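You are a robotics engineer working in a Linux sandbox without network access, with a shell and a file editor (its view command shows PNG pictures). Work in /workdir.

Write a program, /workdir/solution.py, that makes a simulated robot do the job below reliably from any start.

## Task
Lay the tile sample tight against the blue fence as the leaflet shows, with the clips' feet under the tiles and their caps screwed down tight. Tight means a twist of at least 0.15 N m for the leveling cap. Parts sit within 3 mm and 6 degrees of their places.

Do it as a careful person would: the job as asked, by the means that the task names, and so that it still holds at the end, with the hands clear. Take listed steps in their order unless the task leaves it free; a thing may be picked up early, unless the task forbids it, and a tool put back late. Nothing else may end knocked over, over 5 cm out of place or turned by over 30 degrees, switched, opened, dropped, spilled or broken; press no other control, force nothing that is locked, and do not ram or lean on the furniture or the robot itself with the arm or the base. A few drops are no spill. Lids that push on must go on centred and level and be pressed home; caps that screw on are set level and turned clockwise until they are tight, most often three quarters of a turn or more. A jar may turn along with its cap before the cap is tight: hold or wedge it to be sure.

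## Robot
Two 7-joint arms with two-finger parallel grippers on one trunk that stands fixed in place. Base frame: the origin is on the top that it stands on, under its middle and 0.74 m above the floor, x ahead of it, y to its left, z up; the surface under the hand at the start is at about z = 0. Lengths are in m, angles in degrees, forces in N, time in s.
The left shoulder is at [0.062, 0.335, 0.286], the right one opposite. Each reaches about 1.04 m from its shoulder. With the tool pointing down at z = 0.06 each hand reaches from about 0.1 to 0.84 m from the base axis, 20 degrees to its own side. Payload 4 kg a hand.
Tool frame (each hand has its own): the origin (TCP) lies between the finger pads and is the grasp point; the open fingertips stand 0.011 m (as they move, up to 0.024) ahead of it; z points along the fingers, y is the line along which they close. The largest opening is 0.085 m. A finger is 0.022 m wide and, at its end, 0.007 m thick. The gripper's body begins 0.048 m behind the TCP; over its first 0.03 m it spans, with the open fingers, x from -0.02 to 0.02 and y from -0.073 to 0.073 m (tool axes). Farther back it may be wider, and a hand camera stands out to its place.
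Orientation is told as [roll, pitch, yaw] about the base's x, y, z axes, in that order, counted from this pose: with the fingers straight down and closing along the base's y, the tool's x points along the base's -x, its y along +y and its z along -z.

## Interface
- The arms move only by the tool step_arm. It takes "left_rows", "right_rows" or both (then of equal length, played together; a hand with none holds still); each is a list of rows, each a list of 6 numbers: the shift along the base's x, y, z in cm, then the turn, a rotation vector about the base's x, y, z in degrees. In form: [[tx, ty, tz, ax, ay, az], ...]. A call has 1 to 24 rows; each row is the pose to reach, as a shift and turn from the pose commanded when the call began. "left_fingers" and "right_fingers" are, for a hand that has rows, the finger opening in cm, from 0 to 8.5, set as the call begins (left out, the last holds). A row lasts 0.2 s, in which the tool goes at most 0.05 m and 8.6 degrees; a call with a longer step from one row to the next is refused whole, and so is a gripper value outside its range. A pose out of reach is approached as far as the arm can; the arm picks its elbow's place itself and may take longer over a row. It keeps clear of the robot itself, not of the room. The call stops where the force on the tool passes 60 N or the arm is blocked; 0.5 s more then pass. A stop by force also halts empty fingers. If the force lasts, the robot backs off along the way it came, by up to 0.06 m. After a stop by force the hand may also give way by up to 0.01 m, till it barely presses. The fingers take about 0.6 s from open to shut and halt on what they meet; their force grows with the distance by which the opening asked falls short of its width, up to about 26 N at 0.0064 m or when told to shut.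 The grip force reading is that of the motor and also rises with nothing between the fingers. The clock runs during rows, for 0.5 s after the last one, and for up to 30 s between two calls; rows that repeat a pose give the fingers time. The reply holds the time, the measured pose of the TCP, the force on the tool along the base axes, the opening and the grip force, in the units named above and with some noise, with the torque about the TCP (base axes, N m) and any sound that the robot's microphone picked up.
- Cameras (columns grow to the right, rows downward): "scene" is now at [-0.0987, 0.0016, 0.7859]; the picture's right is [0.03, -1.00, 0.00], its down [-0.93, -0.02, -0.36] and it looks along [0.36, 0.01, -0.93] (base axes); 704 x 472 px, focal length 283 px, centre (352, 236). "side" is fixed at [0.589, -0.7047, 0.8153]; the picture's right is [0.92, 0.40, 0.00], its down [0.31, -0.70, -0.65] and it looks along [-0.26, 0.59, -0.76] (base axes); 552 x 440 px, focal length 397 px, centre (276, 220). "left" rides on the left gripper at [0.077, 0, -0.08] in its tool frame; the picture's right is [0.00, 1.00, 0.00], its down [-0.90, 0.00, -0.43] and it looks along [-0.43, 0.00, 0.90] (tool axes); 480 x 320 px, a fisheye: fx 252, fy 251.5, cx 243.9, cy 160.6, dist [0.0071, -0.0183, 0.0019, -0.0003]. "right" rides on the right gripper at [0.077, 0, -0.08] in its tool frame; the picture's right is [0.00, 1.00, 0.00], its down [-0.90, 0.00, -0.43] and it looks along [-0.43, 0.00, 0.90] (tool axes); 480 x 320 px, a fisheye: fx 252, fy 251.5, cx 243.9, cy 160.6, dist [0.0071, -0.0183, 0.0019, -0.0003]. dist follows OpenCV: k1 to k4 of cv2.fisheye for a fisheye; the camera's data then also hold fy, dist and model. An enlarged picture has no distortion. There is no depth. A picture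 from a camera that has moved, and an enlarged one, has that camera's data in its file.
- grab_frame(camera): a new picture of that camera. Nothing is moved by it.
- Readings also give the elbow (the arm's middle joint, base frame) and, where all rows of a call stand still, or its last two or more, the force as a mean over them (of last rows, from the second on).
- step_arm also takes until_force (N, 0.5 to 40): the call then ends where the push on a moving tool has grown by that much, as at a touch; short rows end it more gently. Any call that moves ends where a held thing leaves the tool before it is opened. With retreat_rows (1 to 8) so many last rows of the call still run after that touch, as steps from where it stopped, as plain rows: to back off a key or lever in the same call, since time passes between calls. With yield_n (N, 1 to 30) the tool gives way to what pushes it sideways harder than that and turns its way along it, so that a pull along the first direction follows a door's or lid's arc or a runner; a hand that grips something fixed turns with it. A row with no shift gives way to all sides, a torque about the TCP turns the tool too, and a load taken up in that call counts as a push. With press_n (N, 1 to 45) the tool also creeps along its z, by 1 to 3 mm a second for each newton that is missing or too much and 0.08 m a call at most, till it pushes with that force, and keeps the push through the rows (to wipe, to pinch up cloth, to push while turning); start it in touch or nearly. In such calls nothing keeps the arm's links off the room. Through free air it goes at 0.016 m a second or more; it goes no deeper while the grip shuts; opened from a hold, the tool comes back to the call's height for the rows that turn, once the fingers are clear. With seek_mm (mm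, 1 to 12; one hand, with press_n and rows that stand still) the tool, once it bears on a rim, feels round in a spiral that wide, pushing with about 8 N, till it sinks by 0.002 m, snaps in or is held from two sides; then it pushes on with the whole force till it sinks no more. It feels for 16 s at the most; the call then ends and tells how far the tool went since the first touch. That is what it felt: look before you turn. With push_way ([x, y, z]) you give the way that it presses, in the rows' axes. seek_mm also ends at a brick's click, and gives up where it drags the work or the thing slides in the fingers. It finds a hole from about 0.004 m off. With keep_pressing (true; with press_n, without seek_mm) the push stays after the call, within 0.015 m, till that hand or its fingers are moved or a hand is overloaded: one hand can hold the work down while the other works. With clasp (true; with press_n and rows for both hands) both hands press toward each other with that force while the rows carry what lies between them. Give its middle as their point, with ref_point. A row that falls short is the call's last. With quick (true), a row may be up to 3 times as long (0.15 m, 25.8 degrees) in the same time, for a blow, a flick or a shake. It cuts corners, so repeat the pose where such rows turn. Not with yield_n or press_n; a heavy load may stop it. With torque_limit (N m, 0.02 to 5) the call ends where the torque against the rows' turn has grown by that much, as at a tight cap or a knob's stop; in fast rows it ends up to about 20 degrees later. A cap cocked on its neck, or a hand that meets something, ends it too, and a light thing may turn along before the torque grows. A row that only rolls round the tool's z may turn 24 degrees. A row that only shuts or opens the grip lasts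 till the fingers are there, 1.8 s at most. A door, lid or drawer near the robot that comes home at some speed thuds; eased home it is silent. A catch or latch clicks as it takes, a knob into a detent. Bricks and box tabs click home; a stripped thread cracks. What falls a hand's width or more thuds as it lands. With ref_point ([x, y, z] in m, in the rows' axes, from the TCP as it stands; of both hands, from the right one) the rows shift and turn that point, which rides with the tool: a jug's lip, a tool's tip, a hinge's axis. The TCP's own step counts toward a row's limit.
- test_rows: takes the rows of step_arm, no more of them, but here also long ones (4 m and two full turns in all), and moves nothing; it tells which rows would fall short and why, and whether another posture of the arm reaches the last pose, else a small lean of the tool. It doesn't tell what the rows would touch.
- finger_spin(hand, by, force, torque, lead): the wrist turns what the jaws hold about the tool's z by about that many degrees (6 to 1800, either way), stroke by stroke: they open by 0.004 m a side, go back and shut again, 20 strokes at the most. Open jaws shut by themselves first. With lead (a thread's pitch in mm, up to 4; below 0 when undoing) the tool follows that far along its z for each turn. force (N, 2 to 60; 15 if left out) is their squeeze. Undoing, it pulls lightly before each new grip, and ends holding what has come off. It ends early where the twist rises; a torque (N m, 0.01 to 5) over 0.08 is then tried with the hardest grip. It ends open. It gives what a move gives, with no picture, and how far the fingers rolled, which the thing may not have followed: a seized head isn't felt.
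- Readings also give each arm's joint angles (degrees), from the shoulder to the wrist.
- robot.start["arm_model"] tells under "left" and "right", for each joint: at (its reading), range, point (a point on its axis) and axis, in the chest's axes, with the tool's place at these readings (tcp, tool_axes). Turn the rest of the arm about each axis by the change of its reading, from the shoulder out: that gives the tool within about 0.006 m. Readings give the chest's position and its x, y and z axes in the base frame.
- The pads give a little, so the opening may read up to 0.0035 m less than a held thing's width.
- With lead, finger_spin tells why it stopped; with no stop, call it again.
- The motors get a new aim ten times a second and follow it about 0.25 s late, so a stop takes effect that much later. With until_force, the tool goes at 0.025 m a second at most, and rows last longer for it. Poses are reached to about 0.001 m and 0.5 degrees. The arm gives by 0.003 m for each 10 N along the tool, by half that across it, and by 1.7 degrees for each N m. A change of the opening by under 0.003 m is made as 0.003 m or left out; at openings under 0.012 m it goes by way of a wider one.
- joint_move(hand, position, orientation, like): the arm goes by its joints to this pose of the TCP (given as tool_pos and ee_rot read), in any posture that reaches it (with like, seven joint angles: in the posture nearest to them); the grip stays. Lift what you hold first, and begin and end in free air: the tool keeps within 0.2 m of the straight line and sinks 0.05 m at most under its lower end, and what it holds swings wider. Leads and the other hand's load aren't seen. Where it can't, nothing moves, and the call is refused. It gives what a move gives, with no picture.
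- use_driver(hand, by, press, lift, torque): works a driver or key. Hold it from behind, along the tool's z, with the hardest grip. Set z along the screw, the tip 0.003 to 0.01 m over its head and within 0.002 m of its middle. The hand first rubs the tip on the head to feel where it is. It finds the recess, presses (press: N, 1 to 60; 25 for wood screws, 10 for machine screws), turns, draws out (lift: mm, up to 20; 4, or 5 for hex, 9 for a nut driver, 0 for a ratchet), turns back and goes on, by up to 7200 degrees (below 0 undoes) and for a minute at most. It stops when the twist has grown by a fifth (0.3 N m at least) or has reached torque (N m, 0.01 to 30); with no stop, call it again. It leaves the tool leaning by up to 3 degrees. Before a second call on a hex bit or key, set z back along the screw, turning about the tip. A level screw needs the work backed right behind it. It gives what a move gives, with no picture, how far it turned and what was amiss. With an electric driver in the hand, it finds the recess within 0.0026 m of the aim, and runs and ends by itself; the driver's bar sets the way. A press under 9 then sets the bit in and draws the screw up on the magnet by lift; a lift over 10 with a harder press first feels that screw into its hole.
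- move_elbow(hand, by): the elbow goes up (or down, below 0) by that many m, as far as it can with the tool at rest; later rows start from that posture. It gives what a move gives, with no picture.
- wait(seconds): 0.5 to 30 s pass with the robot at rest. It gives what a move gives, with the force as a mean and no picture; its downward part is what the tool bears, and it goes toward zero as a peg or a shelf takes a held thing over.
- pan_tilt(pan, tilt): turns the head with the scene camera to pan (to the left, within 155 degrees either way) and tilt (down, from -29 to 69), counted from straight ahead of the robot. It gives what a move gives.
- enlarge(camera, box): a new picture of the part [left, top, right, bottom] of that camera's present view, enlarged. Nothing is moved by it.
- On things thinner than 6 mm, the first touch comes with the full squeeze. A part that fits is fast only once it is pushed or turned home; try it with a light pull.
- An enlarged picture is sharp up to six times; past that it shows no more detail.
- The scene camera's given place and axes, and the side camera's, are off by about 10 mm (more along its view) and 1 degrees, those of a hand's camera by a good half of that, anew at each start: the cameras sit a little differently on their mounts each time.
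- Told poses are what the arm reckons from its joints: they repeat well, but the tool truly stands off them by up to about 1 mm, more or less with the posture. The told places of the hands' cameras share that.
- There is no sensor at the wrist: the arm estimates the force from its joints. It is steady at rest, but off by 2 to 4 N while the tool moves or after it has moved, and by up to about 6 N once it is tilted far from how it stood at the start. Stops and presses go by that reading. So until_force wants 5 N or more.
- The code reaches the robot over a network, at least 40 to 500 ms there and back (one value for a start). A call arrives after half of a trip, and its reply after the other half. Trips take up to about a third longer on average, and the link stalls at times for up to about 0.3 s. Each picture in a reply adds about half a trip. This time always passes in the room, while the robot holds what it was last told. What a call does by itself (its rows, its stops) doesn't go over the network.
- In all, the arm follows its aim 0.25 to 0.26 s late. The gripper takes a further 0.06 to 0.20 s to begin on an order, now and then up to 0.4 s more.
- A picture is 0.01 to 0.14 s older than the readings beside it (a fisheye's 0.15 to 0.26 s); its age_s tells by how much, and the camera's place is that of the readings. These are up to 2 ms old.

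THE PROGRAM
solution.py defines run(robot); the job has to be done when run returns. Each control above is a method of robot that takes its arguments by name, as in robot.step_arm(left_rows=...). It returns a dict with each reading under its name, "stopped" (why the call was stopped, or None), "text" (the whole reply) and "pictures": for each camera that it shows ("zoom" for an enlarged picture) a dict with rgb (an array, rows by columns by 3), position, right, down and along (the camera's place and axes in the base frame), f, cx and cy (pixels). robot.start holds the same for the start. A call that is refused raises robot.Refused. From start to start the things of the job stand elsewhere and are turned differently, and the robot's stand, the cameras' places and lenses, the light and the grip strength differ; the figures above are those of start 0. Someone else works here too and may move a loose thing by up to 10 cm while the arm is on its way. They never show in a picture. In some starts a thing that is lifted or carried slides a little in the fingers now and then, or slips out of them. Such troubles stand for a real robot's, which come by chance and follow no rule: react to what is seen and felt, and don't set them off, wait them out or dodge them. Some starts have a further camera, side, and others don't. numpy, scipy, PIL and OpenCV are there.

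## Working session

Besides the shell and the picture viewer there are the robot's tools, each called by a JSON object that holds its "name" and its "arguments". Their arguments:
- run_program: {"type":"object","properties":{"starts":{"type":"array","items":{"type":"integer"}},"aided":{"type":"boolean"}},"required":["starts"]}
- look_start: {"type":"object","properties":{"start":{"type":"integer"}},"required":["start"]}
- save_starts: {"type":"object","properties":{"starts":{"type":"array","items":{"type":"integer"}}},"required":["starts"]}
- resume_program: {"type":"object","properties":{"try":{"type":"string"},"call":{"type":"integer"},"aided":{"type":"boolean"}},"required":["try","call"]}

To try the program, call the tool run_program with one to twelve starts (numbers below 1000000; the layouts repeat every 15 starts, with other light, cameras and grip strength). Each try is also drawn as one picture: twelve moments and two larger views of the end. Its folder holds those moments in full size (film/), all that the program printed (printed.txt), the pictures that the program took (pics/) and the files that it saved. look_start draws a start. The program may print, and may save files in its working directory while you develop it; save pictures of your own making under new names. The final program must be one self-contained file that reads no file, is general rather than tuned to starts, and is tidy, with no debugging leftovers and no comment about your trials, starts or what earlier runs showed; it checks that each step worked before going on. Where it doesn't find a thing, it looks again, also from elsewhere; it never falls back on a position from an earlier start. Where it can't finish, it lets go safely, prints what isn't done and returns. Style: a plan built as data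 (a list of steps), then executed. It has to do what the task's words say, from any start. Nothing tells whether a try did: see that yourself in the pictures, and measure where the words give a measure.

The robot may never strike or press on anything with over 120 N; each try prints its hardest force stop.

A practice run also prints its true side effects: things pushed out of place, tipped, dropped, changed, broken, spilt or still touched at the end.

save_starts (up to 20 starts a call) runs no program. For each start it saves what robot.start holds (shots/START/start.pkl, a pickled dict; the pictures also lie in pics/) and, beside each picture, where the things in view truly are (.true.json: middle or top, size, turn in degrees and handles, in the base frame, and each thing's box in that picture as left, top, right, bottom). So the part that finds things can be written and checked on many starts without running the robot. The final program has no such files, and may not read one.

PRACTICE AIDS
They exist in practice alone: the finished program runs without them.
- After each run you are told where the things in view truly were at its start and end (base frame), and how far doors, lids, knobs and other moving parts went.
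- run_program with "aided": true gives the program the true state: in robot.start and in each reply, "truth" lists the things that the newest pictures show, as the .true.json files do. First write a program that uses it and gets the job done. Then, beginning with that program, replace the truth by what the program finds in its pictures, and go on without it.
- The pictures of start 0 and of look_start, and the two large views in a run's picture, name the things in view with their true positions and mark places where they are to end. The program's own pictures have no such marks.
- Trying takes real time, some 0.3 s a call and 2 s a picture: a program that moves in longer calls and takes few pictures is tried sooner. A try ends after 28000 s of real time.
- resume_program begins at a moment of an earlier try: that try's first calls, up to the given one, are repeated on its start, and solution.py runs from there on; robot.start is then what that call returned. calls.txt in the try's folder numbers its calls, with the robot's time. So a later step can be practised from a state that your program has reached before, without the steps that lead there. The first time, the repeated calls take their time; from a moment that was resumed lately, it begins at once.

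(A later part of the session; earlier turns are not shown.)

```bash
cd /workdir && cat src/30_room.py src/40_arm.py
```

```text
# ------------------------------------------------------------------------- reach and obstacles

SIDES = {"left": 1, "right": -1}
UPPER_ARM, FOREARM, HAND = 0.4208, 0.3143, 0.3095
ARM_RADIUS = 0.047
WIDE_OPEN = 0.070
CRUISE = 0.072          # a hand and its load travel no lower than this
HOVER = CRUISE + 0.012  # from here a hand looks at a part before taking it
ABOVE_ALL = 0.31        # nothing on or near the table is as tall


def shoulder(side):
    return np.array([0.06, 0.33 * SIDES[side], 0.286])


def parking_pose(side):
    x, y, _ = shoulder(side) + apply(turn(z=40 * SIDES[side]), [0.44, 0, 0])
    return flat(x, y, 0.34, -50 * SIDES[side]) @ DOWN


class Posture:
    """How an arm reaches each of several tool poses, with its elbow straight up."""

    def __init__(self, side, poses):
        poses = np.reshape(poses, (-1, 4, 4))
        self.wrists = poses[:, :3, 3] - HAND * poses[:, :3, 2]
        x, y, z = (self.wrists - shoulder(side)).T
        span = np.sqrt(x * x + y * y + z * z)

        def corner(a, b, opposite):
            return np.arccos(np.clip((a * a + b * b - opposite ** 2) / (2 * a * b), -1, 1))

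        swing = np.arctan2(y, x)
        pitch = np.arctan2(np.hypot(x, y), z) - corner(UPPER_ARM, span, FOREARM)
        bend = np.pi - corner(UPPER_ARM, FOREARM, span)
        upper = Rotation.from_euler("ZY", np.c_[swing, pitch])
        self.elbows = shoulder(side) + upper.apply([0, 0, UPPER_ARM])
        forearm = Rotation.from_euler("ZY", np.c_[swing, pitch + bend]).as_matrix()
        w = forearm.transpose(0, 2, 1) @ poses[:, :3, :3] * [-1, -1, 1]
        twist, nod = np.arctan2(w[:, 1, 2], w[:, 0, 2]), np.arccos(np.clip(w[:, 2, 2], -1, 1))
        roll = np.arctan2(w[:, 2, 1], -w[:, 2, 0])
        s = SIDES[side]
        self.joints = np.degrees(np.c_[-s * swing, pitch, 0 * pitch, bend, s * twist, nod, s * roll])
        swing, _, _, bend, twist, nod, roll = abs(self.joints).T
        self.possible = ((swing < 165) & (bend > 14) & (bend < 143.5) & (twist < 125)
                         & (nod > 5) & (nod < 110) & (roll < 168))
        near_limits = [(bend - 133) / 10, (38 - bend) / 15, (roll - 135) / 20, (20 - nod) / 15,
                       (twist - 80) / 40]
        self.strain = np.where(self.possible, (np.maximum(near_limits, 0) ** 2).sum(0), np.inf)

    def is_smooth(self):
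        """Whether the arm can go through the poses one after the other."""
        return self.possible.all() and abs(np.diff(self.joints[:, 6])).max(initial=0) < 60


def line(a, b, step=0.02):
    return np.linspace(a, b, int(np.linalg.norm(np.subtract(b, a)) / step) + 2)


def robot_bodies(side):
    """What of the robot itself is in this arm's way, as (points, distance to keep) pairs."""
    other = "left" if side == "right" else "right"
    parked = Posture(other, parking_pose(other))
    joints = [shoulder(other), parked.elbows[0], parked.wrists[0]]
    columns = [line(shoulder(s) * [1, 1, 0], shoulder(s) + [0, 0, 0.02], 0.015) for s in SIDES]
    return [(post(0.052, 0.0, 0.06, 0.012), 0.010),
            (filled((-0.115, 0.08), (-0.03, 0.03), (0.095, 0.115), 0.015), 0.012),
            (line([0, 0, 0.06], [0, 0, 0.10]), 0.045),
            (line([0, 0, 0.11], [-0.16, 0, 0.74]), 0.034),
            (np.vstack(columns), 0.060),
            (np.vstack([line(a, b) for a, b in zip(joints, joints[1:])]), 0.08),
            (line(parked.wrists[0], parking_pose(other)[:3, 3] + [0, 0, 0.06]), 0.12)]


def leaflet_cloud():
    up = spread(0, 1, 0.065)
    faces = [np.c_[foot + (-LEAFLET_LEAN - foot) * up, 0 * up, LEAFLET_HEIGHT * up]
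             for foot in (0.0, -0.07, -0.13, -LEAFLET_DEPTH)]
    return np.vstack([np.vstack(faces) + [0, y, 0] for y in spread(-0.21, 0.21, 0.02)])


def within(polygon, points):
    """How far each point lies inside a convex polygon; negative outside."""
    sides = np.roll(polygon, -1, 0) - polygon
    inward = sides[:, ::-1] * [-1, 1] / np.maximum(np.linalg.norm(sides, axis=1, keepdims=True), 1e-9)
    return ((np.asarray(points)[..., None, :2] - polygon) * inward).sum(-1).min(-1)


def box_distance(points, boxes):
    outside = np.maximum(np.maximum(boxes[:, 0] - points[:, None], points[:, None] - boxes[:, 1]), 0)
    return np.sqrt((outside ** 2).sum(-1).min(1))


@dataclass
class Load:
    """A part in a hand."""
    kind: Kind
    grip: np.ndarray        # the tool's pose in the part's frame


def extremes(gap, load=None):
    """The corners of the hand and of what it holds, in the tool frame."""
    points = [corners(b) for b in hand_boxes(gap)]
    if load:
        points.append(apply(inv(load.grip), corners(load.kind.bounds)))
    return np.vstack(points)


def raised(pose, height, gap, load=None, way=UP):
    """The pose, shifted along `way` till the hand's lowest point is at this height."""
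    return shift(*way / way[2] * (height - apply(pose, extremes(gap, load))[:, 2].min())) @ pose


class Obstacles:
    """All that one arm has to keep clear of."""

    def __init__(self, side, board, leaflet, table, clouds):
        self.side, self.board, self.table = side, board, table
        tall = robot_bodies(side) + [(apply(leaflet, leaflet_cloud()), 0.018)]
        fences = np.vstack([filled(*f, (FENCE_TOP, FENCE_TOP), 0.007) for f in FENCES])
        groups = tall + [(cloud, 0.0025) for cloud in [apply(board, fences), *clouds]]
        self.points = np.vstack([points for points, _ in groups])
        self.margins = np.concatenate([np.full(len(points), margin) for points, margin in groups])
        self.tree = cKDTree(self.points)
        self.tall = np.arange(len(self.points)) < sum(len(points) for points, _ in tall)
        own_column = np.linalg.norm(self.points[:, :2] - shoulder(side)[:2], axis=1) < 0.001
        self.tall &= ~own_column

    def over_ground(self, points):
        """Whether the points are above the bed and the table, and high up where the table ends."""
        x, y, _ = apply(inv(self.board), points).T
        over_bed = (abs(x - np.mean(BED[0])) < np.ptp(BED[0]) / 2 + 0.005) \
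            & (abs(y - np.mean(BED[1])) < np.ptp(BED[1]) / 2 + 0.005)
        ground = np.where(within(self.table, points) < -0.09, 0.28, RIB_TOP * over_bed)
        return (points[:, 2] > ground + 0.0005).all()

    def room(self, poses, gap, load=None, wanted=0.0):
        """The least spare distance of the arm to any obstacle; the search ends below `wanted`."""
        boxes, outermost = hand_boxes(gap), extremes(gap)
        posture = Posture(self.side, poses)
        least = 0.05
        for pose, wrist, elbow in zip(np.reshape(poses, (-1, 4, 4)), posture.wrists, posture.elbows):
            if not self.over_ground(np.vstack([apply(pose, outermost), wrist - [0, 0, ARM_RADIUS]])):
                return -1.0
            near = self.tree.query_ball_point(apply(pose, [0, 0, -0.06]), 0.24)
            local = apply(inv(pose), self.points[near])
            spare = [box_distance(local, boxes) - self.margins[near]]
            if load:
                spare.append(box_distance(apply(load.grip, local), load.kind.bounds[None]) - self.margins[near])
            for a, b in ((apply(pose, [0, 0, -0.19]), wrist), (wrist, elbow)):
                offsets = self.points[self.tall] - a
                along = np.clip(offsets @ (b - a) / ((b - a) @ (b - a)), 0, 1)
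                distance = np.linalg.norm(offsets - along[:, None] * (b - a), axis=1)
                spare.append(distance - self.margins[self.tall] - ARM_RADIUS)
            least = min(least, np.concatenate(spare).min())
            if least < wanted:
                break
        return least

    def can_descend(self, pose, gap, way=UP):
        """Whether the hand can come down to this pose, and leave it, along `way`."""
        path = [pose] + straight(pose, raised(pose, HOVER, gap, way=way), 0.012)
        return Posture(self.side, path).possible.all() and self.room(path, gap) >= 0


# ---------------------------------------------------------------------------------------- paths

def straight(start, goal, step=0.04, angle=7.5, least=1):
    """Evenly spaced poses after `start`, up to `goal`."""
    way, about = goal[:3, 3] - start[:3, 3], turn_vector(goal @ inv(start))
    n = int(max(least, np.ceil(np.linalg.norm(way) / step), np.ceil(np.linalg.norm(about) / angle)))
    return [placed(turn(*about * i / n) @ start, start[:3, 3] + way * i / n) for i in range(1, n + 1)]


def polar(side, pose):
    """A tool pose as seen from the shoulder: the wrist's bearing and distance, the tool's height,
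    its lean (two numbers) and its roll."""
    x, y, _ = apply(pose, [0, 0, -HAND]) - shoulder(side)
    bearing = np.degrees(np.arctan2(y, x))
    local = turn(z=-bearing) @ pose @ DOWN
    tip = tipping(local)
    return np.array([bearing, np.hypot(x, y), pose[2, 3], tip[0], tip[1], heading(turn(*-tip) @ local)])


def sweep(side, start, goal, turns, bulge, height, outermost):
    """A path round the shoulder that keeps the hand's outermost points above `height`."""
    a, b = polar(side, start), polar(side, goal)
    b[5] = a[5] + wrap(b[5] - a[5]) + 360 * turns
    share = np.linspace(0, 1, 240)
    bearing, radius, z, tip_x, tip_y, roll = (a + share[:, None] * (b - a)).T
    radius = np.maximum(radius + bulge * np.sin(np.pi * share), min(a[1], b[1], 0.255))
    swing = Rotation.from_rotvec(np.outer(bearing, [0, 0, 1]), degrees=True)
    rotations = (swing * Rotation.from_rotvec(np.c_[tip_x, tip_y, 0 * z], degrees=True)
                 * Rotation.from_rotvec(np.outer(roll, [0, 0, 1]), degrees=True))
    poses = np.tile(np.eye(4), (len(z), 1, 1))
    poses[:, :3, :3] = rotations.as_matrix() @ DOWN[:3, :3]
    z = np.maximum(z, height - (poses[:, 2, :3] @ outermost.T).min(1))
    stretch = max(0.70, *(np.linalg.norm(apply(pose, [0, 0, -HAND]) - shoulder(side)) for pose in (start, goal)))
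    radius = np.minimum(radius, np.sqrt(stretch ** 2 - (z - HAND * poses[:, 2, 2] - shoulder(side)[2]) ** 2))
    poses[:, :3, 3] = shoulder(side) + swing.apply(np.outer(radius, [1, 0, 0])) + HAND * poses[:, :3, 2]
    poses[:, 2, 3] = z
    effort = np.maximum(np.linalg.norm(np.diff(poses[:, :3, 3], axis=0), axis=1) / 0.04,
                        np.degrees((rotations[1:] * rotations[:-1].inv()).magnitude()) / 7.0)
    done = np.r_[0, np.cumsum(effort + 1e-9)]
    rows = np.searchsorted(done, np.linspace(0, done[-1], int(done[-1]) + 2)[1:-1])
    return [poses[0], *poses[rows], poses[-1]]


def legs(start, goal):
    """A straight stretch of a path with a pause at either end, so that no corner is cut."""
    return [start, *straight(start, goal), goal] if np.linalg.norm((goal - start)[:3, 3]) > 0.002 else []


def routes(obstacles, start, goal, gap, load):
    """Yields free paths from one pose to another, the plainest first: up, across and down."""
    side, outermost = obstacles.side, extremes(gap, load)

    def aloft(pose):
        return max(pose, raised(pose, CRUISE, gap, load), key=lambda p: p[2, 3])

    def link(a, b, turns, bulge=0.0, height=CRUISE):
        across = sweep(side, a, b, turns, bulge, height, outermost)
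        path = legs(a, across[0]) + across[1:] + legs(across[-1], b)
        free = (Posture(side, path[min(2, len(path) - 1):]).is_smooth()
                and obstacles.room(path, gap, load, wanted) >= wanted)
        return path if free else None

    def any_link(a, b):
        return link(a, b, 0) or link(a, b, 1) or link(a, b, -1)

    first, last = aloft(start), aloft(goal)
    up, down = legs(start, first), legs(last, goal)
    wanted = min(0.010, obstacles.room([first, last], gap, load, -1.0) - 0.002)
    detours = itertools.product((0, 1, -1), (0, -0.07, 0.07, -0.15, 0.15), (CRUISE, 0.14, 0.21))
    for detour in sorted(detours, key=lambda d: 0.02 * abs(d[0]) + 0.6 * abs(d[1]) + d[2]):
        path = link(first, last, *detour)
        if path:
            yield up + path + down

    # In a tight spot, grow trees of free paths out from both ends till they meet.
    random = np.random.default_rng(0)
    heads, tails = [(first, up)], [(last, down)]
    for i in range(400):
        tree = (heads, tails)[i % 2]
        pose, known = tree[random.integers(len(tree))]
        stop = aloft(placed(turn(z=random.normal(0, 35)) @ pose, pose[:3, 3] + random.normal(0, 0.07, 3)))
        if Posture(side, stop).strain[0] > 2 or obstacles.room([stop], gap, load) < wanted:
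            continue
        path = any_link(pose, stop) if tree is heads else any_link(stop, pose)
        if path:
            tree.append((stop, known + path + [stop] if tree is heads else [stop] + path + known))
            pairs = [(tree[-1], tail) for tail in tails] if tree is heads else [(head, tree[-1]) for head in heads]
            for (a, before), (b, after) in sorted(pairs, key=lambda pair: apart(pair[0][0], pair[1][0]))[:3]:
                path = any_link(a, b)
                if path:
                    yield before + path + after

# ----------------------------------------------------------------------------------------- arms

class Setback(Exception):
    """Something went otherwise than planned; the step can be tried again."""


class Dropped(Setback):
    """The part is no longer in the hand."""


class Askew(Setback):
    """The part has slid in the hand."""


class Arm:
    """One arm with its hand and camera."""

    def __init__(self, robot, side):
        self.robot, self.side = robot, side
        self.note(robot.start)
        self.aim = self.pose                    # the pose last commanded
        self.lens = robot.start["pictures"][side]
        self.camera = inv(self.pose) @ View.told_pose(self.lens)
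        self.mount = np.eye(4)                  # the camera's error of mounting
        self.table_colour = USUAL_TABLE_COLOUR
        self.board = None                       # the board's pose as this arm reckons it
        self.load = None
        self.parked = False
        self.way_out = UP                       # how the hand leaves the spot where it is

    def note(self, reply):
        pose = shift(*reply[self.side + "_tool_pos"])
        pose[:3, :3] = Rotation.from_euler("xyz", reply[self.side + "_ee_rot"], degrees=True).as_matrix()
        self.pose = pose @ DOWN
        self.gap = reply[self.side + "_finger_gap"]
        self.twist = reply[self.side + "_torque"][2]
        self.joints = np.array(reply[self.side + "_joint angles"])
        self.elbow = np.array(reply[self.side + "_elbow"])

    def rows(self, poses, base):
        rows, last = [], np.zeros(3)
        for pose in poses:
            about = turn_vector(pose @ inv(base))
            other_way = about * (1 - 360 / max(np.linalg.norm(about), 1e-9))
            last = min(about, other_way, key=lambda v: np.linalg.norm(v - last))
            rows.append(np.r_[100 * (pose - base)[:3, 3], last].round(4).tolist())
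        return {self.side + "_rows": rows}

    def play(self, poses, base, gap=None, **options):
        """Goes through the poses, taking `base` for the present one. True if a limit in the options ends it."""
        if gap is not None:
            options[self.side + "_fingers"] = round(100 * gap, 2)
        self.parked = False
        for first in range(0, len(poses), 24):
            reply = self.robot.step_arm(**self.rows(poses[first:first + 24], base), **options)
            self.note(reply)
            base = self.aim = poses[first:first + 24][-1]
            stopped = reply["stopped"] or ""
            if stopped or "press_n" in options:
                self.aim = self.pose
            if self.load and ("left the tool" in stopped or self.gap < self.load.kind.width - 0.006):
                raise Dropped(f"the {self.load.kind.name} slipped out of the fingers")
            if "asked" in stopped:
                return True
            if stopped:
                raise Setback(f"the {self.side} arm {stopped}")
        return False

    def follow(self, path, gap=None):
        """Moves through free air and comes to rest."""
        # The joints stick a little, so only half of a small gap between aim and pose is to be trusted.
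        near = np.linalg.norm((self.aim - self.pose)[:3, 3]) < 0.0015
        halfway = straight(self.pose, self.aim, angle=180, least=2)[0]
        self.play(path + path[-1:], halfway if near else self.pose, gap)
        miss = inv(path[-1]) @ self.pose
        if np.linalg.norm(miss[:3, 3]) > 0.004 or np.linalg.norm(turn_vector(miss)) > 2.5:
            self.aim = self.pose
            raise Setback(f"the {self.side} arm fell short of its pose")

    def glide(self, goal, gap=None, step=0.03):
        self.follow(straight(self.pose, goal, step), gap)

    def settle(self, goal):
        """Moves to a pose close by, and once more if it misses it by much."""
        self.glide(goal, step=0.015)
        if apart(self.pose, goal) > 0.0008:
            self.glide(goal)

    def bear(self, way, step=0.002, **options):
        """Shifts the tool from its commanded pose, as it must while it touches something."""
        return self.play(straight(self.aim, shift(*way) @ self.aim, step), self.aim, **options)

    def lower(self, depth, force=6.0):
        """Sinks by `depth`, against its way out, or till it meets something. Returns how far it stopped short."""
        bottom, way = self.pose[2, 3] - depth, self.way_out / self.way_out[2]
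        for _ in range(4):
            before = self.pose[2, 3]
            if not self.bear(way * (bottom - before), 0.004, until_force=force):
                break
            if before - self.pose[2, 3] < 0.0015 or self.pose[2, 3] - bottom < 0.0025:
                break
            self.bear(way * 0.0008)       # the force reading wanders, so a touch has to repeat
        return self.pose[2, 3] - bottom

    def fingers(self, gap):
        self.play([self.aim], self.aim, gap)

    def release(self, gap):
        self.load = None
        self.fingers(gap)

    def rise(self, height=CRUISE):
        goal = raised(self.pose, height, self.gap, self.load, self.way_out)
        if goal[2, 3] > self.pose[2, 3] + 0.001:
            self.glide(goal, step=0.02)
        self.way_out = UP

    def can_follow(self, path):
        picked = np.unique(np.linspace(0, len(path) - 1, 24).round().astype(int))
        reply = self.robot.test_rows(**self.rows([path[i] for i in picked], self.pose))
        return "every row is in reach" in reply["text"]

    def mend_posture(self):
        """Brings the elbow back up if it has wandered aside."""
        if Posture(self.side, self.pose).elbows[0, 2] - self.elbow[2] > 0.02:
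            self.note(self.robot.move_elbow(hand=self.side, by=0.2))
            self.aim = self.pose

    def is_twisted(self):
        """Whether the joints hold the tool in another way than the paths are planned for."""
        return abs(self.joints[2]) > 95 or abs(self.joints[4]) > 150 or self.joints[5] < -15 or self.joints[1] < -8

    def withdraw(self, goal):
        """Goes to a pose high above everything, and gets the joints as the paths are planned for."""
        self.rise(ABOVE_ALL)
        paths = [sweep(self.side, self.pose, goal, turns, 0, ABOVE_ALL, extremes(self.gap)) for turns in (0, 1, -1)]
        for path in [] if self.is_twisted() else paths:
            posture = Posture(self.side, path[min(4, len(path) - 1):])
            if posture.is_smooth() and abs(posture.joints[0, 6] - self.joints[6]) < 100 and self.can_follow(path):
                return self.follow(path)
        self.rise(ABOVE_ALL + 0.09)
        high = shift(z=0.08) @ goal
        angles = Rotation.from_matrix((high @ DOWN)[:3, :3]).as_euler("xyz", degrees=True)
        self.note(self.robot.joint_move(hand=self.side, position=high[:3, 3].tolist(), orientation=angles.tolist(),
                                        like=Posture(self.side, high).joints[0].tolist()))
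        self.aim = self.pose
        self.glide(goal)

    def picture(self, around=None, half=None):
        """A picture of the hand's camera: plain, or enlarged to `half` pixels round a point."""
        def as_view(picture):
            return View(picture, self.pose, self.pose @ self.camera).correct(self.mount)

        if half is None:
            view = as_view(self.robot.grab_frame(camera=self.side)["pictures"][self.side])
        else:
            frame = as_view(self.lens).frame(around, half)
            view = as_view(self.robot.enlarge(camera=self.side, box=frame)["pictures"]["zoom"])
        view.set_table_colour(self.table_colour)
        return view.hide([apply(self.pose, corners(b)) for b in hand_boxes(self.gap)[:BOXES_IN_SIGHT]])

    def close_view(self, part):
        """A picture that shows a part near the fingers as large as it can."""
        if part.kind is GREEN:
            return self.picture()
        return self.picture(part.middle, 240 if part.kind is CREAM else 105)
```

```bash
cd /workdir && cat src/50_bench.py
```

```text
# ---------------------------------------------------------------------------- the robot's bench

# A point of the board to look at, the tool's height and the angle of the last joint.
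CALIBRATION_VIEWS = [*(((0.05, 0.08, 0), 0.22, roll) for roll in (-110, 0, 110)),
                     ((-0.01, 0.245, 0), 0.095, 110), ((0.014, 0.008, 0), 0.095, 110),
                     ((0.014, 0.008, 0), 0.095, -50), ((0.1775, -0.01, 0), 0.095, -110)]


@dataclass(frozen=True)
class Place:
    """Where a part belongs, in the board's frame."""
    kind: Kind
    x: float
    y: float
    z: float

    @property
    def pose(self):
        return shift(self.x, self.y, self.z)


def on_board(board, point, margin=0.0):
    return all(low - margin < value < high + margin for value, (low, high) in zip(apply(inv(board), point), BED))


class Bench:
    """What the robot knows of its table, and how it looks at it and gets about over it."""

    def __init__(self, robot):
        self.robot = robot
        self.arms = [Arm(robot, side) for side in SIDES]
        self.board = None
        self.leaflet = self.table = None        # in the board's frame
        self.loose = []                         # the parts on the table
        self.laid = {}                          # place -> its part's pose in the board's frame

    # Getting about

    def outline_of_table(self):
        return apply(self.board, self.table)[:, :2]

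    def obstacles(self, arm, without=()):
        board = self.board if arm.board is None else arm.board
        clouds = [part.cloud for part in self.loose if part not in without]
        clouds += [apply(board @ pose, place.kind.cloud) for place, pose in self.laid.items() if place not in without]
        return Obstacles(arm.side, board, board @ self.leaflet, self.outline_of_table(), clouds)

    def effort(self, arm, poses):
        """A measure of how far and how awkward each pose is for this arm."""
        poses = np.reshape(poses, (-1, 4, 4))
        posture = Posture(arm.side, poses)
        swap = any(not other.parked for other in self.arms if other is not arm)
        across = np.maximum(0, -SIDES[arm.side] * poses[:, 1, 3] - 0.08)
        return (posture.strain + np.linalg.norm(poses[:, :3, 3] - arm.pose[:3, 3], axis=1)
                + abs(posture.joints[:, 6] - arm.joints[6]) / 400 + 0.5 * swap + 5 * across)

    def by_ease(self, options):
        """Sorts (drawback, arm, pose, ...) options, drops those out of reach, and leaves off the drawback."""
        costs = np.array([option[0] for option in options], float)
        for arm in self.arms:
            own = [i for i, option in enumerate(options) if option[1] is arm]
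            if own:
                costs[own] += self.effort(arm, [options[i][2] for i in own])
        return [options[i][1:] for i in np.argsort(costs)[:np.isfinite(costs).sum()]]

    def route(self, arm, goal, gap):
        """A free path that the arm can follow, or None."""
        arm.mend_posture()
        paths = routes(self.obstacles(arm), arm.pose, goal, gap, arm.load)
        return next(filter(arm.can_follow, itertools.islice(paths, 6)), None)

    def travel(self, arm, goal, gap=None):
        """Takes a hand to a pose through free air, with the other one out of the way."""
        for other in self.arms:
            if other is not arm:
                self.park(other)
        if gap is not None and abs(gap - arm.gap) > 0.003:
            arm.rise()
        path = self.route(arm, goal, max(arm.gap, gap or 0))
        if path is None and not arm.parked:
            self.park(arm)
            path = self.route(arm, goal, max(arm.gap, gap or 0))
        if path is None:
            raise Setback(f"the {arm.side} hand has no free way")
        arm.follow(path, gap)

    def park(self, arm):
        """Takes a hand out of the way of the other one and of the head's view."""
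        if not arm.parked:
            goal = parking_pose(arm.side)
            path = self.route(arm, goal, arm.gap) if self.leaflet is not None else None
            if path:
                arm.follow(path)
            else:
                arm.withdraw(goal)
            if arm.is_twisted():
                arm.withdraw(goal)
            arm.parked = True

    # Looking

    def view_point(self, point, height, arms=None, yaws=range(0, 360, 20), roll=None):
        """Brings a hand's camera to where it has a good view of the point. Returns the arm."""
        options = []
        for arm in arms or self.arms:
            stands = list(itertools.product(yaws, (0.2, 0.45, -0.1), (0, 0.4, -0.4, 0.8, -0.8), (1, 1.5)))
            poses = [flat(*point[:2], height * up, yaw) @ shift(back * height, aside * height) @ DOWN
                     for yaw, back, aside, up in stands]
            rolls = Posture(arm.side, poses).joints[:, 6]
            options += [(2 * abs(back - 0.2) + 2 * abs(aside) + up + (0 if roll is None else abs(r - roll) / 60), arm, pose)
                        for pose, r, (_, back, aside, up) in zip(poses, rolls, stands)]
        obstacles = functools.cache(self.obstacles)
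        for arm, pose in self.by_ease(options):
            if obstacles(arm).room([pose], WIDE_OPEN) > 0.012:
                self.travel(arm, pose, WIDE_OPEN)
                return arm
        raise Setback("no hand can look there")

    def overview(self, pan=0):
        """A picture of the whole table from the head, set right by the board's screws."""
        for arm in self.arms:
            self.park(arm)
        self.robot.pan_tilt(pan=pan, tilt=68)
        view = View(self.robot.grab_frame(camera="scene")["pictures"]["scene"], np.eye(4))
        known = any(arm.board is not None for arm in self.arms)
        board = self.board if known else find_board(view)
        if board is None:
            raise Setback("the blue fence is not in sight")
        middle = apply(board, BOARD_MIDDLE)
        frame = view.frame(middle, 0.24 * view.focal[0] / np.linalg.norm(middle - view.origin))
        close = View(self.robot.enlarge(camera="scene", box=frame)["pictures"]["zoom"], np.eye(4))
        close.set_table_colour(view.set_table_colour(table_colour([view], board)))
        screws = find_screws(close, board)
        if len(screws) < 3:
            raise Setback("the screws of the fence are not in sight")
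        mount, self.board, _ = solve_mount([(close, screws)], board, view.origin, known)
        view.correct(mount)
        hull = find_table(view, self.board)
        self.table = apply(inv(self.board), np.c_[hull, np.zeros(len(hull))])
        self.leaflet = inv(self.board) @ find_leaflet(view, self.board)
        return view

    def calibrate(self, arm):
        """Learns how a hand's camera truly sits, and where the board is, from views of the screws."""
        board, views = self.board, []
        for spot, height, roll in CALIBRATION_VIEWS:
            self.view_point(apply(board, spot), height, [arm], roll=roll)
            views.append(arm.picture())
            if height > 0.15:
                arm.table_colour = table_colour(views, board)
            for view in views:
                view.set_table_colour(arm.table_colour)
            sightings = [(view, find_screws(view, board)) for view in views]
            if sum(len(found) for _, found in sightings) >= 6:
                arm.mount, board, miss = solve_mount(sightings, self.board, arm.camera[:3, 3])
        if sum(bool(found) for _, found in sightings) < len(views) - 2 or miss > 0.001:
            raise Setback(f"the {arm.side} camera doesn't show the fence's screws well")
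        self.board = arm.board = board

    def note_parts(self, view, middle, half):
        """Brings the list of loose parts up to date with a picture. Returns those that it shows."""
        view.hide([apply(self.board @ self.leaflet, LEAFLET_HULL)], grow=3)
        seen = []
        for found in find_parts(view, middle, half, self.loose):
            if on_board(self.board, found.middle) or within(self.outline_of_table(), found.middle) < 0:
                continue
            same = [part for part in self.loose if part.kind is found.kind and part not in seen
                    and apart(part.pose, found.pose) < 0.9 * min(part.kind.size[:2])]
            part = min(same, key=lambda p: apart(p.pose, found.pose), default=found)
            part.pose = found.pose @ turn(z=heading(part.pose) - heading(found.pose)
                                          - wrap(heading(part.pose) - heading(found.pose), part.kind.period))
            seen.append(part)
        self.loose = seen + [part for part in self.loose if part not in seen and not is_gone(view, part)]
        return seen

    def look(self, arm, point, wide=False):
        return self.note_parts(arm.picture(point, 240) if wide else arm.picture(), point, 0.2)

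    def search(self, kind):
        """Looks for one more part of this kind: from the head, then with the hands where it sees least."""
        known = list(self.loose)

        def enough():
            return any(part.kind is kind and part not in known for part in self.loose)

        view = self.overview()
        middle = apply(self.board, BOARD_MIDDLE)
        self.note_parts(view, middle, 0.7)
        spots = middle * [1, 1, 0] + filled((-0.6, 0.6), (-0.6, 0.6), (0, 0), 0.12)
        patch = filled((-0.06, 0.06), (-0.06, 0.06), (0, 0), 0.02)
        spots = [spot for spot in spots if within(self.outline_of_table(), spot) > 0.03
                 and not on_board(self.board, spot, 0.02) and apply(inv(self.board @ self.leaflet), spot)[0] > 0.03]
        hidden = [1 - view.read(view.likeness("table"), view.project(spot + patch)).mean() for spot in spots]
        for i in np.argsort(hidden)[::-1]:
            if enough():
                return
            try:
                self.look(self.view_point(spots[i], 0.18), spots[i], wide=kind is CREAM)
            except Setback:
                continue
        if not enough():
            raise Trouble(f"no {kind.name} is to be found where a hand can take it")

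    def hide_laid(self, view, arm, kinds):
        """Leaves the laid clips' stems or the laid caps out of a picture's measurements."""
        view.hide([apply(arm.board @ pose, np.vstack(place.kind.pieces[-1 - (place.kind is CAP):])[::3])
                   for place, pose in self.laid.items() if place.kind in kinds], grow=4)

    def measure(self, place, view, arm, model=None, freedoms=ON_A_LEVEL):
        """Updates a laid part's pose from a picture. False if it doesn't show there."""
        model = model or place.kind
        result = fit([view], model, arm.board @ self.laid[place], freedoms, doubt=0.005)
        if result.good:
            self.laid[place] = inv(arm.board) @ result.pose
        return result.good
```

```bash
cd /workdir && cat src/60_handling.py
```

```text
# --------------------------------------------------------------------------- taking and carrying

THREAD_START = 0.035        # the height of a cap's underside where its thread takes
PITCH = 0.0025
STROKE = 230.0              # one turn of the wrist on a cap
STAND_OFF = 0.006           # fingers that are to push a tile come down this far from it
PUSHING_GAPS = (WIDE_OPEN, 0.020)       # for a tile's long side and for its end
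CLIP_RUN = 0.024            # a clip is set down this far out from its place


@dataclass(eq=False)
class Grip:
    """A way to hold a part that stands upright."""
    pose: np.ndarray        # of the tool, in the part's frame
    opening: float
    drawback: float
    tilt: float


def grip_pose(kind, yaw, tilt, offset=0.0):
    """The tool's pose that brings the pads onto the part, leaning about the line of closing."""
    tip, pose = fingertip(kind.width), turn(y=tilt) @ DOWN
    pad = apply(pose, filled((-0.011, 0.011), (0, 0), (tip - 0.037, tip), 0.002))
    z = max(kind.grip_height - pad[:, 2].mean(), kind.collar - pad[:, 2].min())
    touching = pad[pad[:, 2] + z < kind.size[2]]
    return turn(z=yaw) @ shift(offset - touching[:, 0].mean(), 0, z) @ pose


def grips_on(kind):
    tilts = (0, 12, -12, 24, -24, 34, -34, 44, -44)
    if kind.is_tile:
        ways = itertools.product((90, -90), tilts, (0, 0.015, -0.015, 0.03, -0.03), (0, 0.009))
    else:
        ways = itertools.product(range(0, 360, 15), tilts, [0], (0, 0.009))
    return [Grip(grip_pose(kind, yaw, tilt, offset), kind.opening - narrower,
                 (tilt / 25) ** 2 + abs(tilt) / 40 + 30 * abs(offset) + 50 * narrower
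                 + 0.4 * abs(np.sin(np.radians(yaw))) * (kind is CLIP), tilt)
            for yaw, tilt, offset, narrower in ways]


GRIPS = {kind: grips_on(kind) for kind in KINDS}


def pushing_poses(gap):
    """Tool poses that touch a tile's edge with the fingers' sides, each with its drawback.

    Their frame lies under the middle of that edge, with x pointing away from the tile."""
    tip = fingertip(gap)
    for yaw, tilt in itertools.product((0, 180), (0, 12, -12, 24, -24, 34, -34)):
        pose = turn(z=yaw) @ turn(y=tilt) @ DOWN
        pad = apply(pose, filled((-0.011, 0.011), (0, 0), (tip - 0.037, tip), 0.001))
        z = 0.003 - pad[:, 2].min()
        yield shift(-pad[pad[:, 2] + z <= GREEN.size[2], 0].min(), 0, z) @ pose, (tilt / 20) ** 2 + abs(tilt) / 30


def letting_go(kind):
    """The opening that lets a part go."""
    return kind.width + (0.007 if kind.is_tile else 0.011)


def landings(place):
    """Where a part may be set down on its way to its place, as (pose on the board, drawback) pairs."""
    if place.kind is CAP:
        return [(flat(place.x, place.y, THREAD_START, yaw), 0.0) for yaw in range(0, 360, 15)]
    offsets = [(CLIP_RUN, 0.0)] if place.kind is CLIP else [(x, 0.004) for x in (0.016, 0.023, 0.030, 0.036)]
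    return [(shift(x, y) @ place.pose @ turn(z=yaw), 5 * x) for x, y in offsets for yaw in (0, 180)]


def circling(pose, axis, angle, step=22.0, sink=0.0):
    """The poses that turn the tool round the plumb line through a point. Only a plain roll may be fast."""
    rolls = lean(pose) < 2.0 and np.linalg.norm(pose[:2, 3] - axis[:2]) < 0.002
    n = int(np.ceil(abs(angle) / (step if rolls else min(step, 8.0))))
    return [shift(*axis[:2], -sink * i / n) @ turn(z=angle * i / n) @ shift(*-axis[:2]) @ pose for i in range(1, n + 1)]


def stroke_strain(side, poses):
    """How far each pose is from having the wrist wound up for a clockwise stroke."""
    return abs(Posture(side, poses).joints[:, 6] + SIDES[side] * STROKE / 2) / 20


@dataclass
class Grasp:
    arm: Arm
    part: Part
    grip: Grip
    direct: bool            # whether the part can go to its place in this grip

    @property
    def pose(self):
        return self.part.pose @ self.grip.pose

    @property
    def way_out(self):
        return -self.pose[:3, 2]

    def above(self, height):
        return raised(self.pose, height, self.grip.opening, way=self.way_out)


class Handler(Bench):
    """Takes parts from the table and carries them."""

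    def landing_costs(self, arm, place, grips):
        """For each tool pose on the part (rows), the cost of each landing (columns)."""
        poses, drawbacks = zip(*landings(place))
        tools = arm.board @ np.array(poses)[None] @ np.array(grips)[:, None]
        costs = Posture(arm.side, tools).strain + (stroke_strain(arm.side, tools) if place.kind is CAP else 0)
        return costs.reshape(len(grips), -1) + drawbacks

    def landing(self, arm, place, grip):
        """The part's best free landing in this grip, or None."""
        costs = self.landing_costs(arm, place, [grip])[0]
        obstacles, gap = self.obstacles(arm), letting_go(place.kind)
        for i in np.argsort(costs)[:min(8, np.isfinite(costs).sum())]:
            pose = arm.board @ landings(place)[i][0]
            if place.kind is CAP:
                free = self.can_screw(arm, place, pose @ grip)
            else:
                run = shift(*(arm.board @ place.pose - pose)[:3, 3] * (place.kind is CLIP))
                free = obstacles.can_descend(pose @ grip, gap) and obstacles.room([run @ pose @ grip], gap) >= 0
            if free:
                return pose
        return None

    def can_screw(self, arm, place, pose):
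        """Whether the hand can come down on a cap in this pose and make a whole stroke from it."""
        obstacles, gap = self.obstacles(arm, [place, Place(CLIP, place.x, place.y, BED_TOP)]), letting_go(CAP)
        path = circling(pose, apply(arm.board, place.pose[:3, 3]), -STROKE)
        return Posture(arm.side, path).is_smooth() and obstacles.can_descend(pose, gap) and obstacles.room(path, gap) >= 0

    def choose(self, place):
        """The easiest way to take one of the loose parts that fit this place, or None."""
        grips, options = GRIPS[place.kind], []
        poses, drawbacks = np.array([g.pose for g in grips]), np.array([g.drawback for g in grips])
        upright = np.array([abs(g.tilt) <= (12 if place.kind is CAP else 24) for g in grips])
        for arm in self.arms:
            onward = np.where(upright, self.landing_costs(arm, place, poses).min(1), np.inf)
            for part in (p for p in self.loose if p.kind is place.kind):
                costs = self.effort(arm, part.pose @ poses) + drawbacks
                options += [(cost, Grasp(arm, part, grip, direct))
                            for direct, extra in ((True, onward), (False, 3.5))
                            for cost, grip in zip(costs + extra, grips) if np.isfinite(cost)]
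        obstacles = functools.cache(lambda arm, part: self.obstacles(arm, [part]))
        can_land = functools.cache(lambda arm, grip: self.landing(arm, place, grip.pose) is not None)
        for _, grasp in sorted(options, key=lambda option: option[0]):
            if (obstacles(grasp.arm, grasp.part).can_descend(grasp.pose, grasp.grip.opening, grasp.way_out)
                    and (not grasp.direct or can_land(grasp.arm, grasp.grip))):
                return grasp
        return None

    def shove(self, arm, pose, gap, way, distance):
        """Comes down beside a tile, pushes it along `way` with the fingers' sides, and backs off."""
        self.travel(arm, shift(z=0.012) @ pose, gap)
        if arm.lower(arm.pose[2, 3] - pose[2, 3]) > 0.003:
            raise Setback("the fingers came down on a tile")
        arm.bear(way * (distance - way @ (arm.pose - pose)[:3, 3]), 0.004, until_force=20)
        arm.bear(way * -0.005, 0.005)

    def rakes(self, part):
        """Yields the free ways to push a loose tile to where a hand can take it."""
        kind, options = part.kind, []
        for yaw, distance in itertools.product((0, 90, 180, 270), (0.04, 0.08, 0.12)):
            edge = part.pose @ turn(z=yaw) @ shift(kind.size[yaw // 90 % 2] / 2 + STAND_OFF)
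            gap, way = PUSHING_GAPS[yaw // 90 % 2], -edge[:3, 0]
            ends = shift(*way * distance) @ part.pose @ np.array([g.pose for g in GRIPS[kind] if g.drawback < 0.01])
            after = min(Posture(arm.side, ends).strain.min() for arm in self.arms)
            options += [(after + 3 * distance + drawback, arm, edge @ pose, gap, way, distance, ends)
                        for arm in self.arms for pose, drawback in pushing_poses(gap)]
        obstacles = functools.cache(lambda arm: self.obstacles(arm, [part]))
        for arm, pose, gap, way, distance, ends in self.by_ease(options):
            path = straight(pose, shift(*way * (distance + STAND_OFF)) @ pose, 0.015)
            swept = np.vstack([part.cloud + way * d for d in spread(0.01, distance, 0.01)])
            if (obstacles(arm).tree.query(swept)[0].min() > 0.008 and within(self.outline_of_table(), swept).min() > 0
                    and not any(on_board(self.board, point) for point in swept[::5])
                    and obstacles(arm).can_descend(pose, gap) and Posture(arm.side, path).is_smooth()
                    and obstacles(arm).room(path, gap) >= 0
                    and any(obstacles(other).can_descend(end, kind.opening) for other in self.arms for end in ends)):
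                yield arm, pose, gap, way, distance

    def rake(self, part):
        """Pushes a tile that no hand can take to where one can. False if there is no way to."""
        for confirmed in (False, True):
            arm, pose, gap, way, distance = next(self.rakes(part), [None] * 5) if part.kind.is_tile else [None] * 5
            if arm is None:
                return confirmed
            if not confirmed:
                self.travel(arm, raised(pose, HOVER + 0.02, gap, way=-pose[:3, 2]), gap)
                if part not in self.look(arm, part.middle, wide=True):
                    self.loose = [other for other in self.loose if other is not part]
                    return True
        self.shove(arm, pose, gap, way, distance + STAND_OFF)
        part.pose = shift(*way * distance) @ part.pose
        arm.rise()
        return True

    def approach(self, place):
        """Brings a hand over a part for this place, and returns the grasp that its camera confirms."""
        seen, looker = [], None
        for _ in range(10):
            grasp = self.choose(place)
            if grasp is None:
                if not any(self.rake(part) for part in list(self.loose) if part.kind is place.kind):
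                    self.search(place.kind)
                continue
            arm, part, hover = grasp.arm, grasp.part, grasp.above(HOVER)
            if (arm is looker and part in seen and apart(arm.pose, hover) < 0.03
                    and np.linalg.norm(turn_vector(hover @ inv(arm.pose))) < 35):
                return grasp
            self.travel(arm, hover, grasp.grip.opening)
            seen, looker = self.look(arm, part.middle, wide=part.kind is CREAM), arm
            if part not in seen:
                seen = self.look(self.view_point(part.middle, 0.19, [arm]), part.middle, wide=part.kind is CREAM)
                if part not in seen and part in self.loose:
                    self.loose.remove(part)
        raise Setback(f"no {place.kind.name} stays in sight")

    def take(self, grasp):
        arm, part, kind = grasp.arm, grasp.part, grasp.part.kind
        hover, clear = grasp.above(HOVER), kind.size[2] + 0.006
        arm.way_out = grasp.way_out
        arm.follow(straight(arm.pose, hover) + straight(hover, grasp.above(clear), 0.02), grasp.grip.opening)
        result = fit([arm.close_view(part)], kind, part.pose, doubt=0.004)
        if result.agreement < 0.6 or apart(result.pose, part.pose) > 0.005:
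            raise Setback(f"the {kind.name} is no longer where it was")
        if kind is not CAP:
            part.pose = result.pose
        else:
            part.pose = placed(part.pose, result.pose[:3, 3])
        if apart(arm.pose, grasp.above(clear)) > 0.001:
            arm.settle(grasp.above(clear))
        if arm.lower(arm.pose[2, 3] - grasp.pose[2, 3]) > 0.003:
            raise Setback(f"the fingers met something beside the {kind.name}")
        grip = inv(part.pose) @ arm.pose
        arm.fingers(0)
        if abs(arm.gap - kind.width) > 0.003:
            raise Setback(f"the fingers didn't close on the {kind.name}")
        arm.load = Load(kind, placed(grip, grip[:3, 3] - grip[:3, 1] * (grip[:3, 1] @ grip[:3, 3])))
        self.loose.remove(part)
        arm.rise()

    def fetch(self, place):
        """Takes a part in a grip that can bring it to this place. Returns the arm and the landing."""
        for _ in range(3):
            grasp = self.approach(place)
            self.take(grasp)
            landing = self.landing(grasp.arm, place, grasp.arm.load.grip) if grasp.direct else None
            if landing is not None:
                return grasp.arm, landing
            self.put_aside(grasp.arm, place)
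        raise Setback(f"no grip brings the {place.kind.name} to its place")

    def carry(self, arm, pose, aside=0.0):
        """Carries the load to above a pose and measures how it lies in the hand. Returns the picture."""
        load = arm.load
        hover = raised(pose @ load.grip, CRUISE, arm.gap, load)
        self.travel(arm, shift(*-aside * hover[:3, 0] * [1, 1, 0]) @ hover)
        held = Part(load.kind, arm.pose @ inv(load.grip))
        view = arm.close_view(held)
        if load.kind is CAP:
            self.hide_laid(view, arm, [CAP])
        x, y, z = view.carrier[:3, :3].T

        def fitted(slide, pitch, spin):
            freedoms = [np.r_[slide * x, 0, 0, 0], np.r_[0.0007 * y, 0, 0, 0], np.r_[slide * z / 2, 0, 0, 0],
                        np.r_[0, 0, 0, pitch * y], np.r_[0, 0, 0, spin * held.pose[:3, 2] * (load.kind is CLIP)]]
            return fit([view], load.kind, held.pose, np.array(freedoms), doubt=0.003 + slide)

        firm, slid = fitted(0.0006, 0.3, 2.0), fitted(0.006, 8.0, 8.0)
        result = slid if slid.agreement > firm.agreement + 0.15 else firm
        if result.agreement < 0.6:
            raise Askew(f"the {load.kind.name} lies askew in the hand")
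        load.grip = inv(result.pose) @ view.carrier
        if load.kind is CAP and lean(load.grip) < 2.5:
            load.grip = turn(*-tipping(load.grip @ DOWN)) @ load.grip
        return view

    def set_down(self, arm, pose, clearance):
        """Lowers the load to a pose from `clearance` above it. Returns how much higher it came to rest."""
        arm.settle(shift(z=clearance) @ pose @ arm.load.grip)
        return arm.lower(clearance + 0.001) - 0.001

    def free_spot(self, arm, place):
        """A pose on the table for the load, from which a plain grip takes it to its place."""
        kind, grip = arm.load.kind, arm.load.grip
        points = np.array([p for p in filled((0.08, 0.60), (-0.52, 0.52), (0, 0), 0.04)
                           if within(self.outline_of_table(), p) > 0.04 + kind.size[1] / 2
                           and not on_board(self.board, p, 0.03)])
        spots = np.array([flat(*p, yaw) for p in points for yaw in range(0, 360, 30)])
        plain = [g for g in GRIPS[kind] if g.drawback < 0.01][::12 if kind is CAP else 1]
        takers = [(other, g) for other in self.arms for g in plain if self.landing(other, place, g.pose) is not None]
        onward = np.array([Posture(other.side, spots @ g.pose).strain + 0.3 * (other is not arm) for other, g in takers])
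        costs = self.effort(arm, spots @ grip) + onward.min(0, initial=9.0)
        obstacles = {other: self.obstacles(other) for other in self.arms}
        for i in np.argsort(costs)[:np.isfinite(costs).sum()]:
            cloud = apply(spots[i], kind.cloud)
            if (obstacles[arm].tree.query(cloud)[0].min() > 0.025
                    and not any(on_board(self.board, p, 0.015) for p in apply(spots[i], corners(kind.bounds)))
                    and obstacles[arm].can_descend(spots[i] @ grip, kind.opening)
                    and (not takers or any(obstacles[other].can_descend(spots[i] @ g.pose, g.opening + 0.01)
                                           for other, g in takers))):
                return spots[i]
        raise Trouble(f"there is no free spot for the {kind.name}")

    def put_aside(self, arm, place):
        """Sets the load down on a free spot of the table."""
        kind = arm.load.kind
        spot = self.free_spot(arm, place)
        with contextlib.suppress(Askew):
            self.carry(arm, spot)
        self.set_down(arm, spot, 0.015)
        arm.release(kind.opening)
        self.loose.append(Part(kind, spot))
        arm.rise()
```

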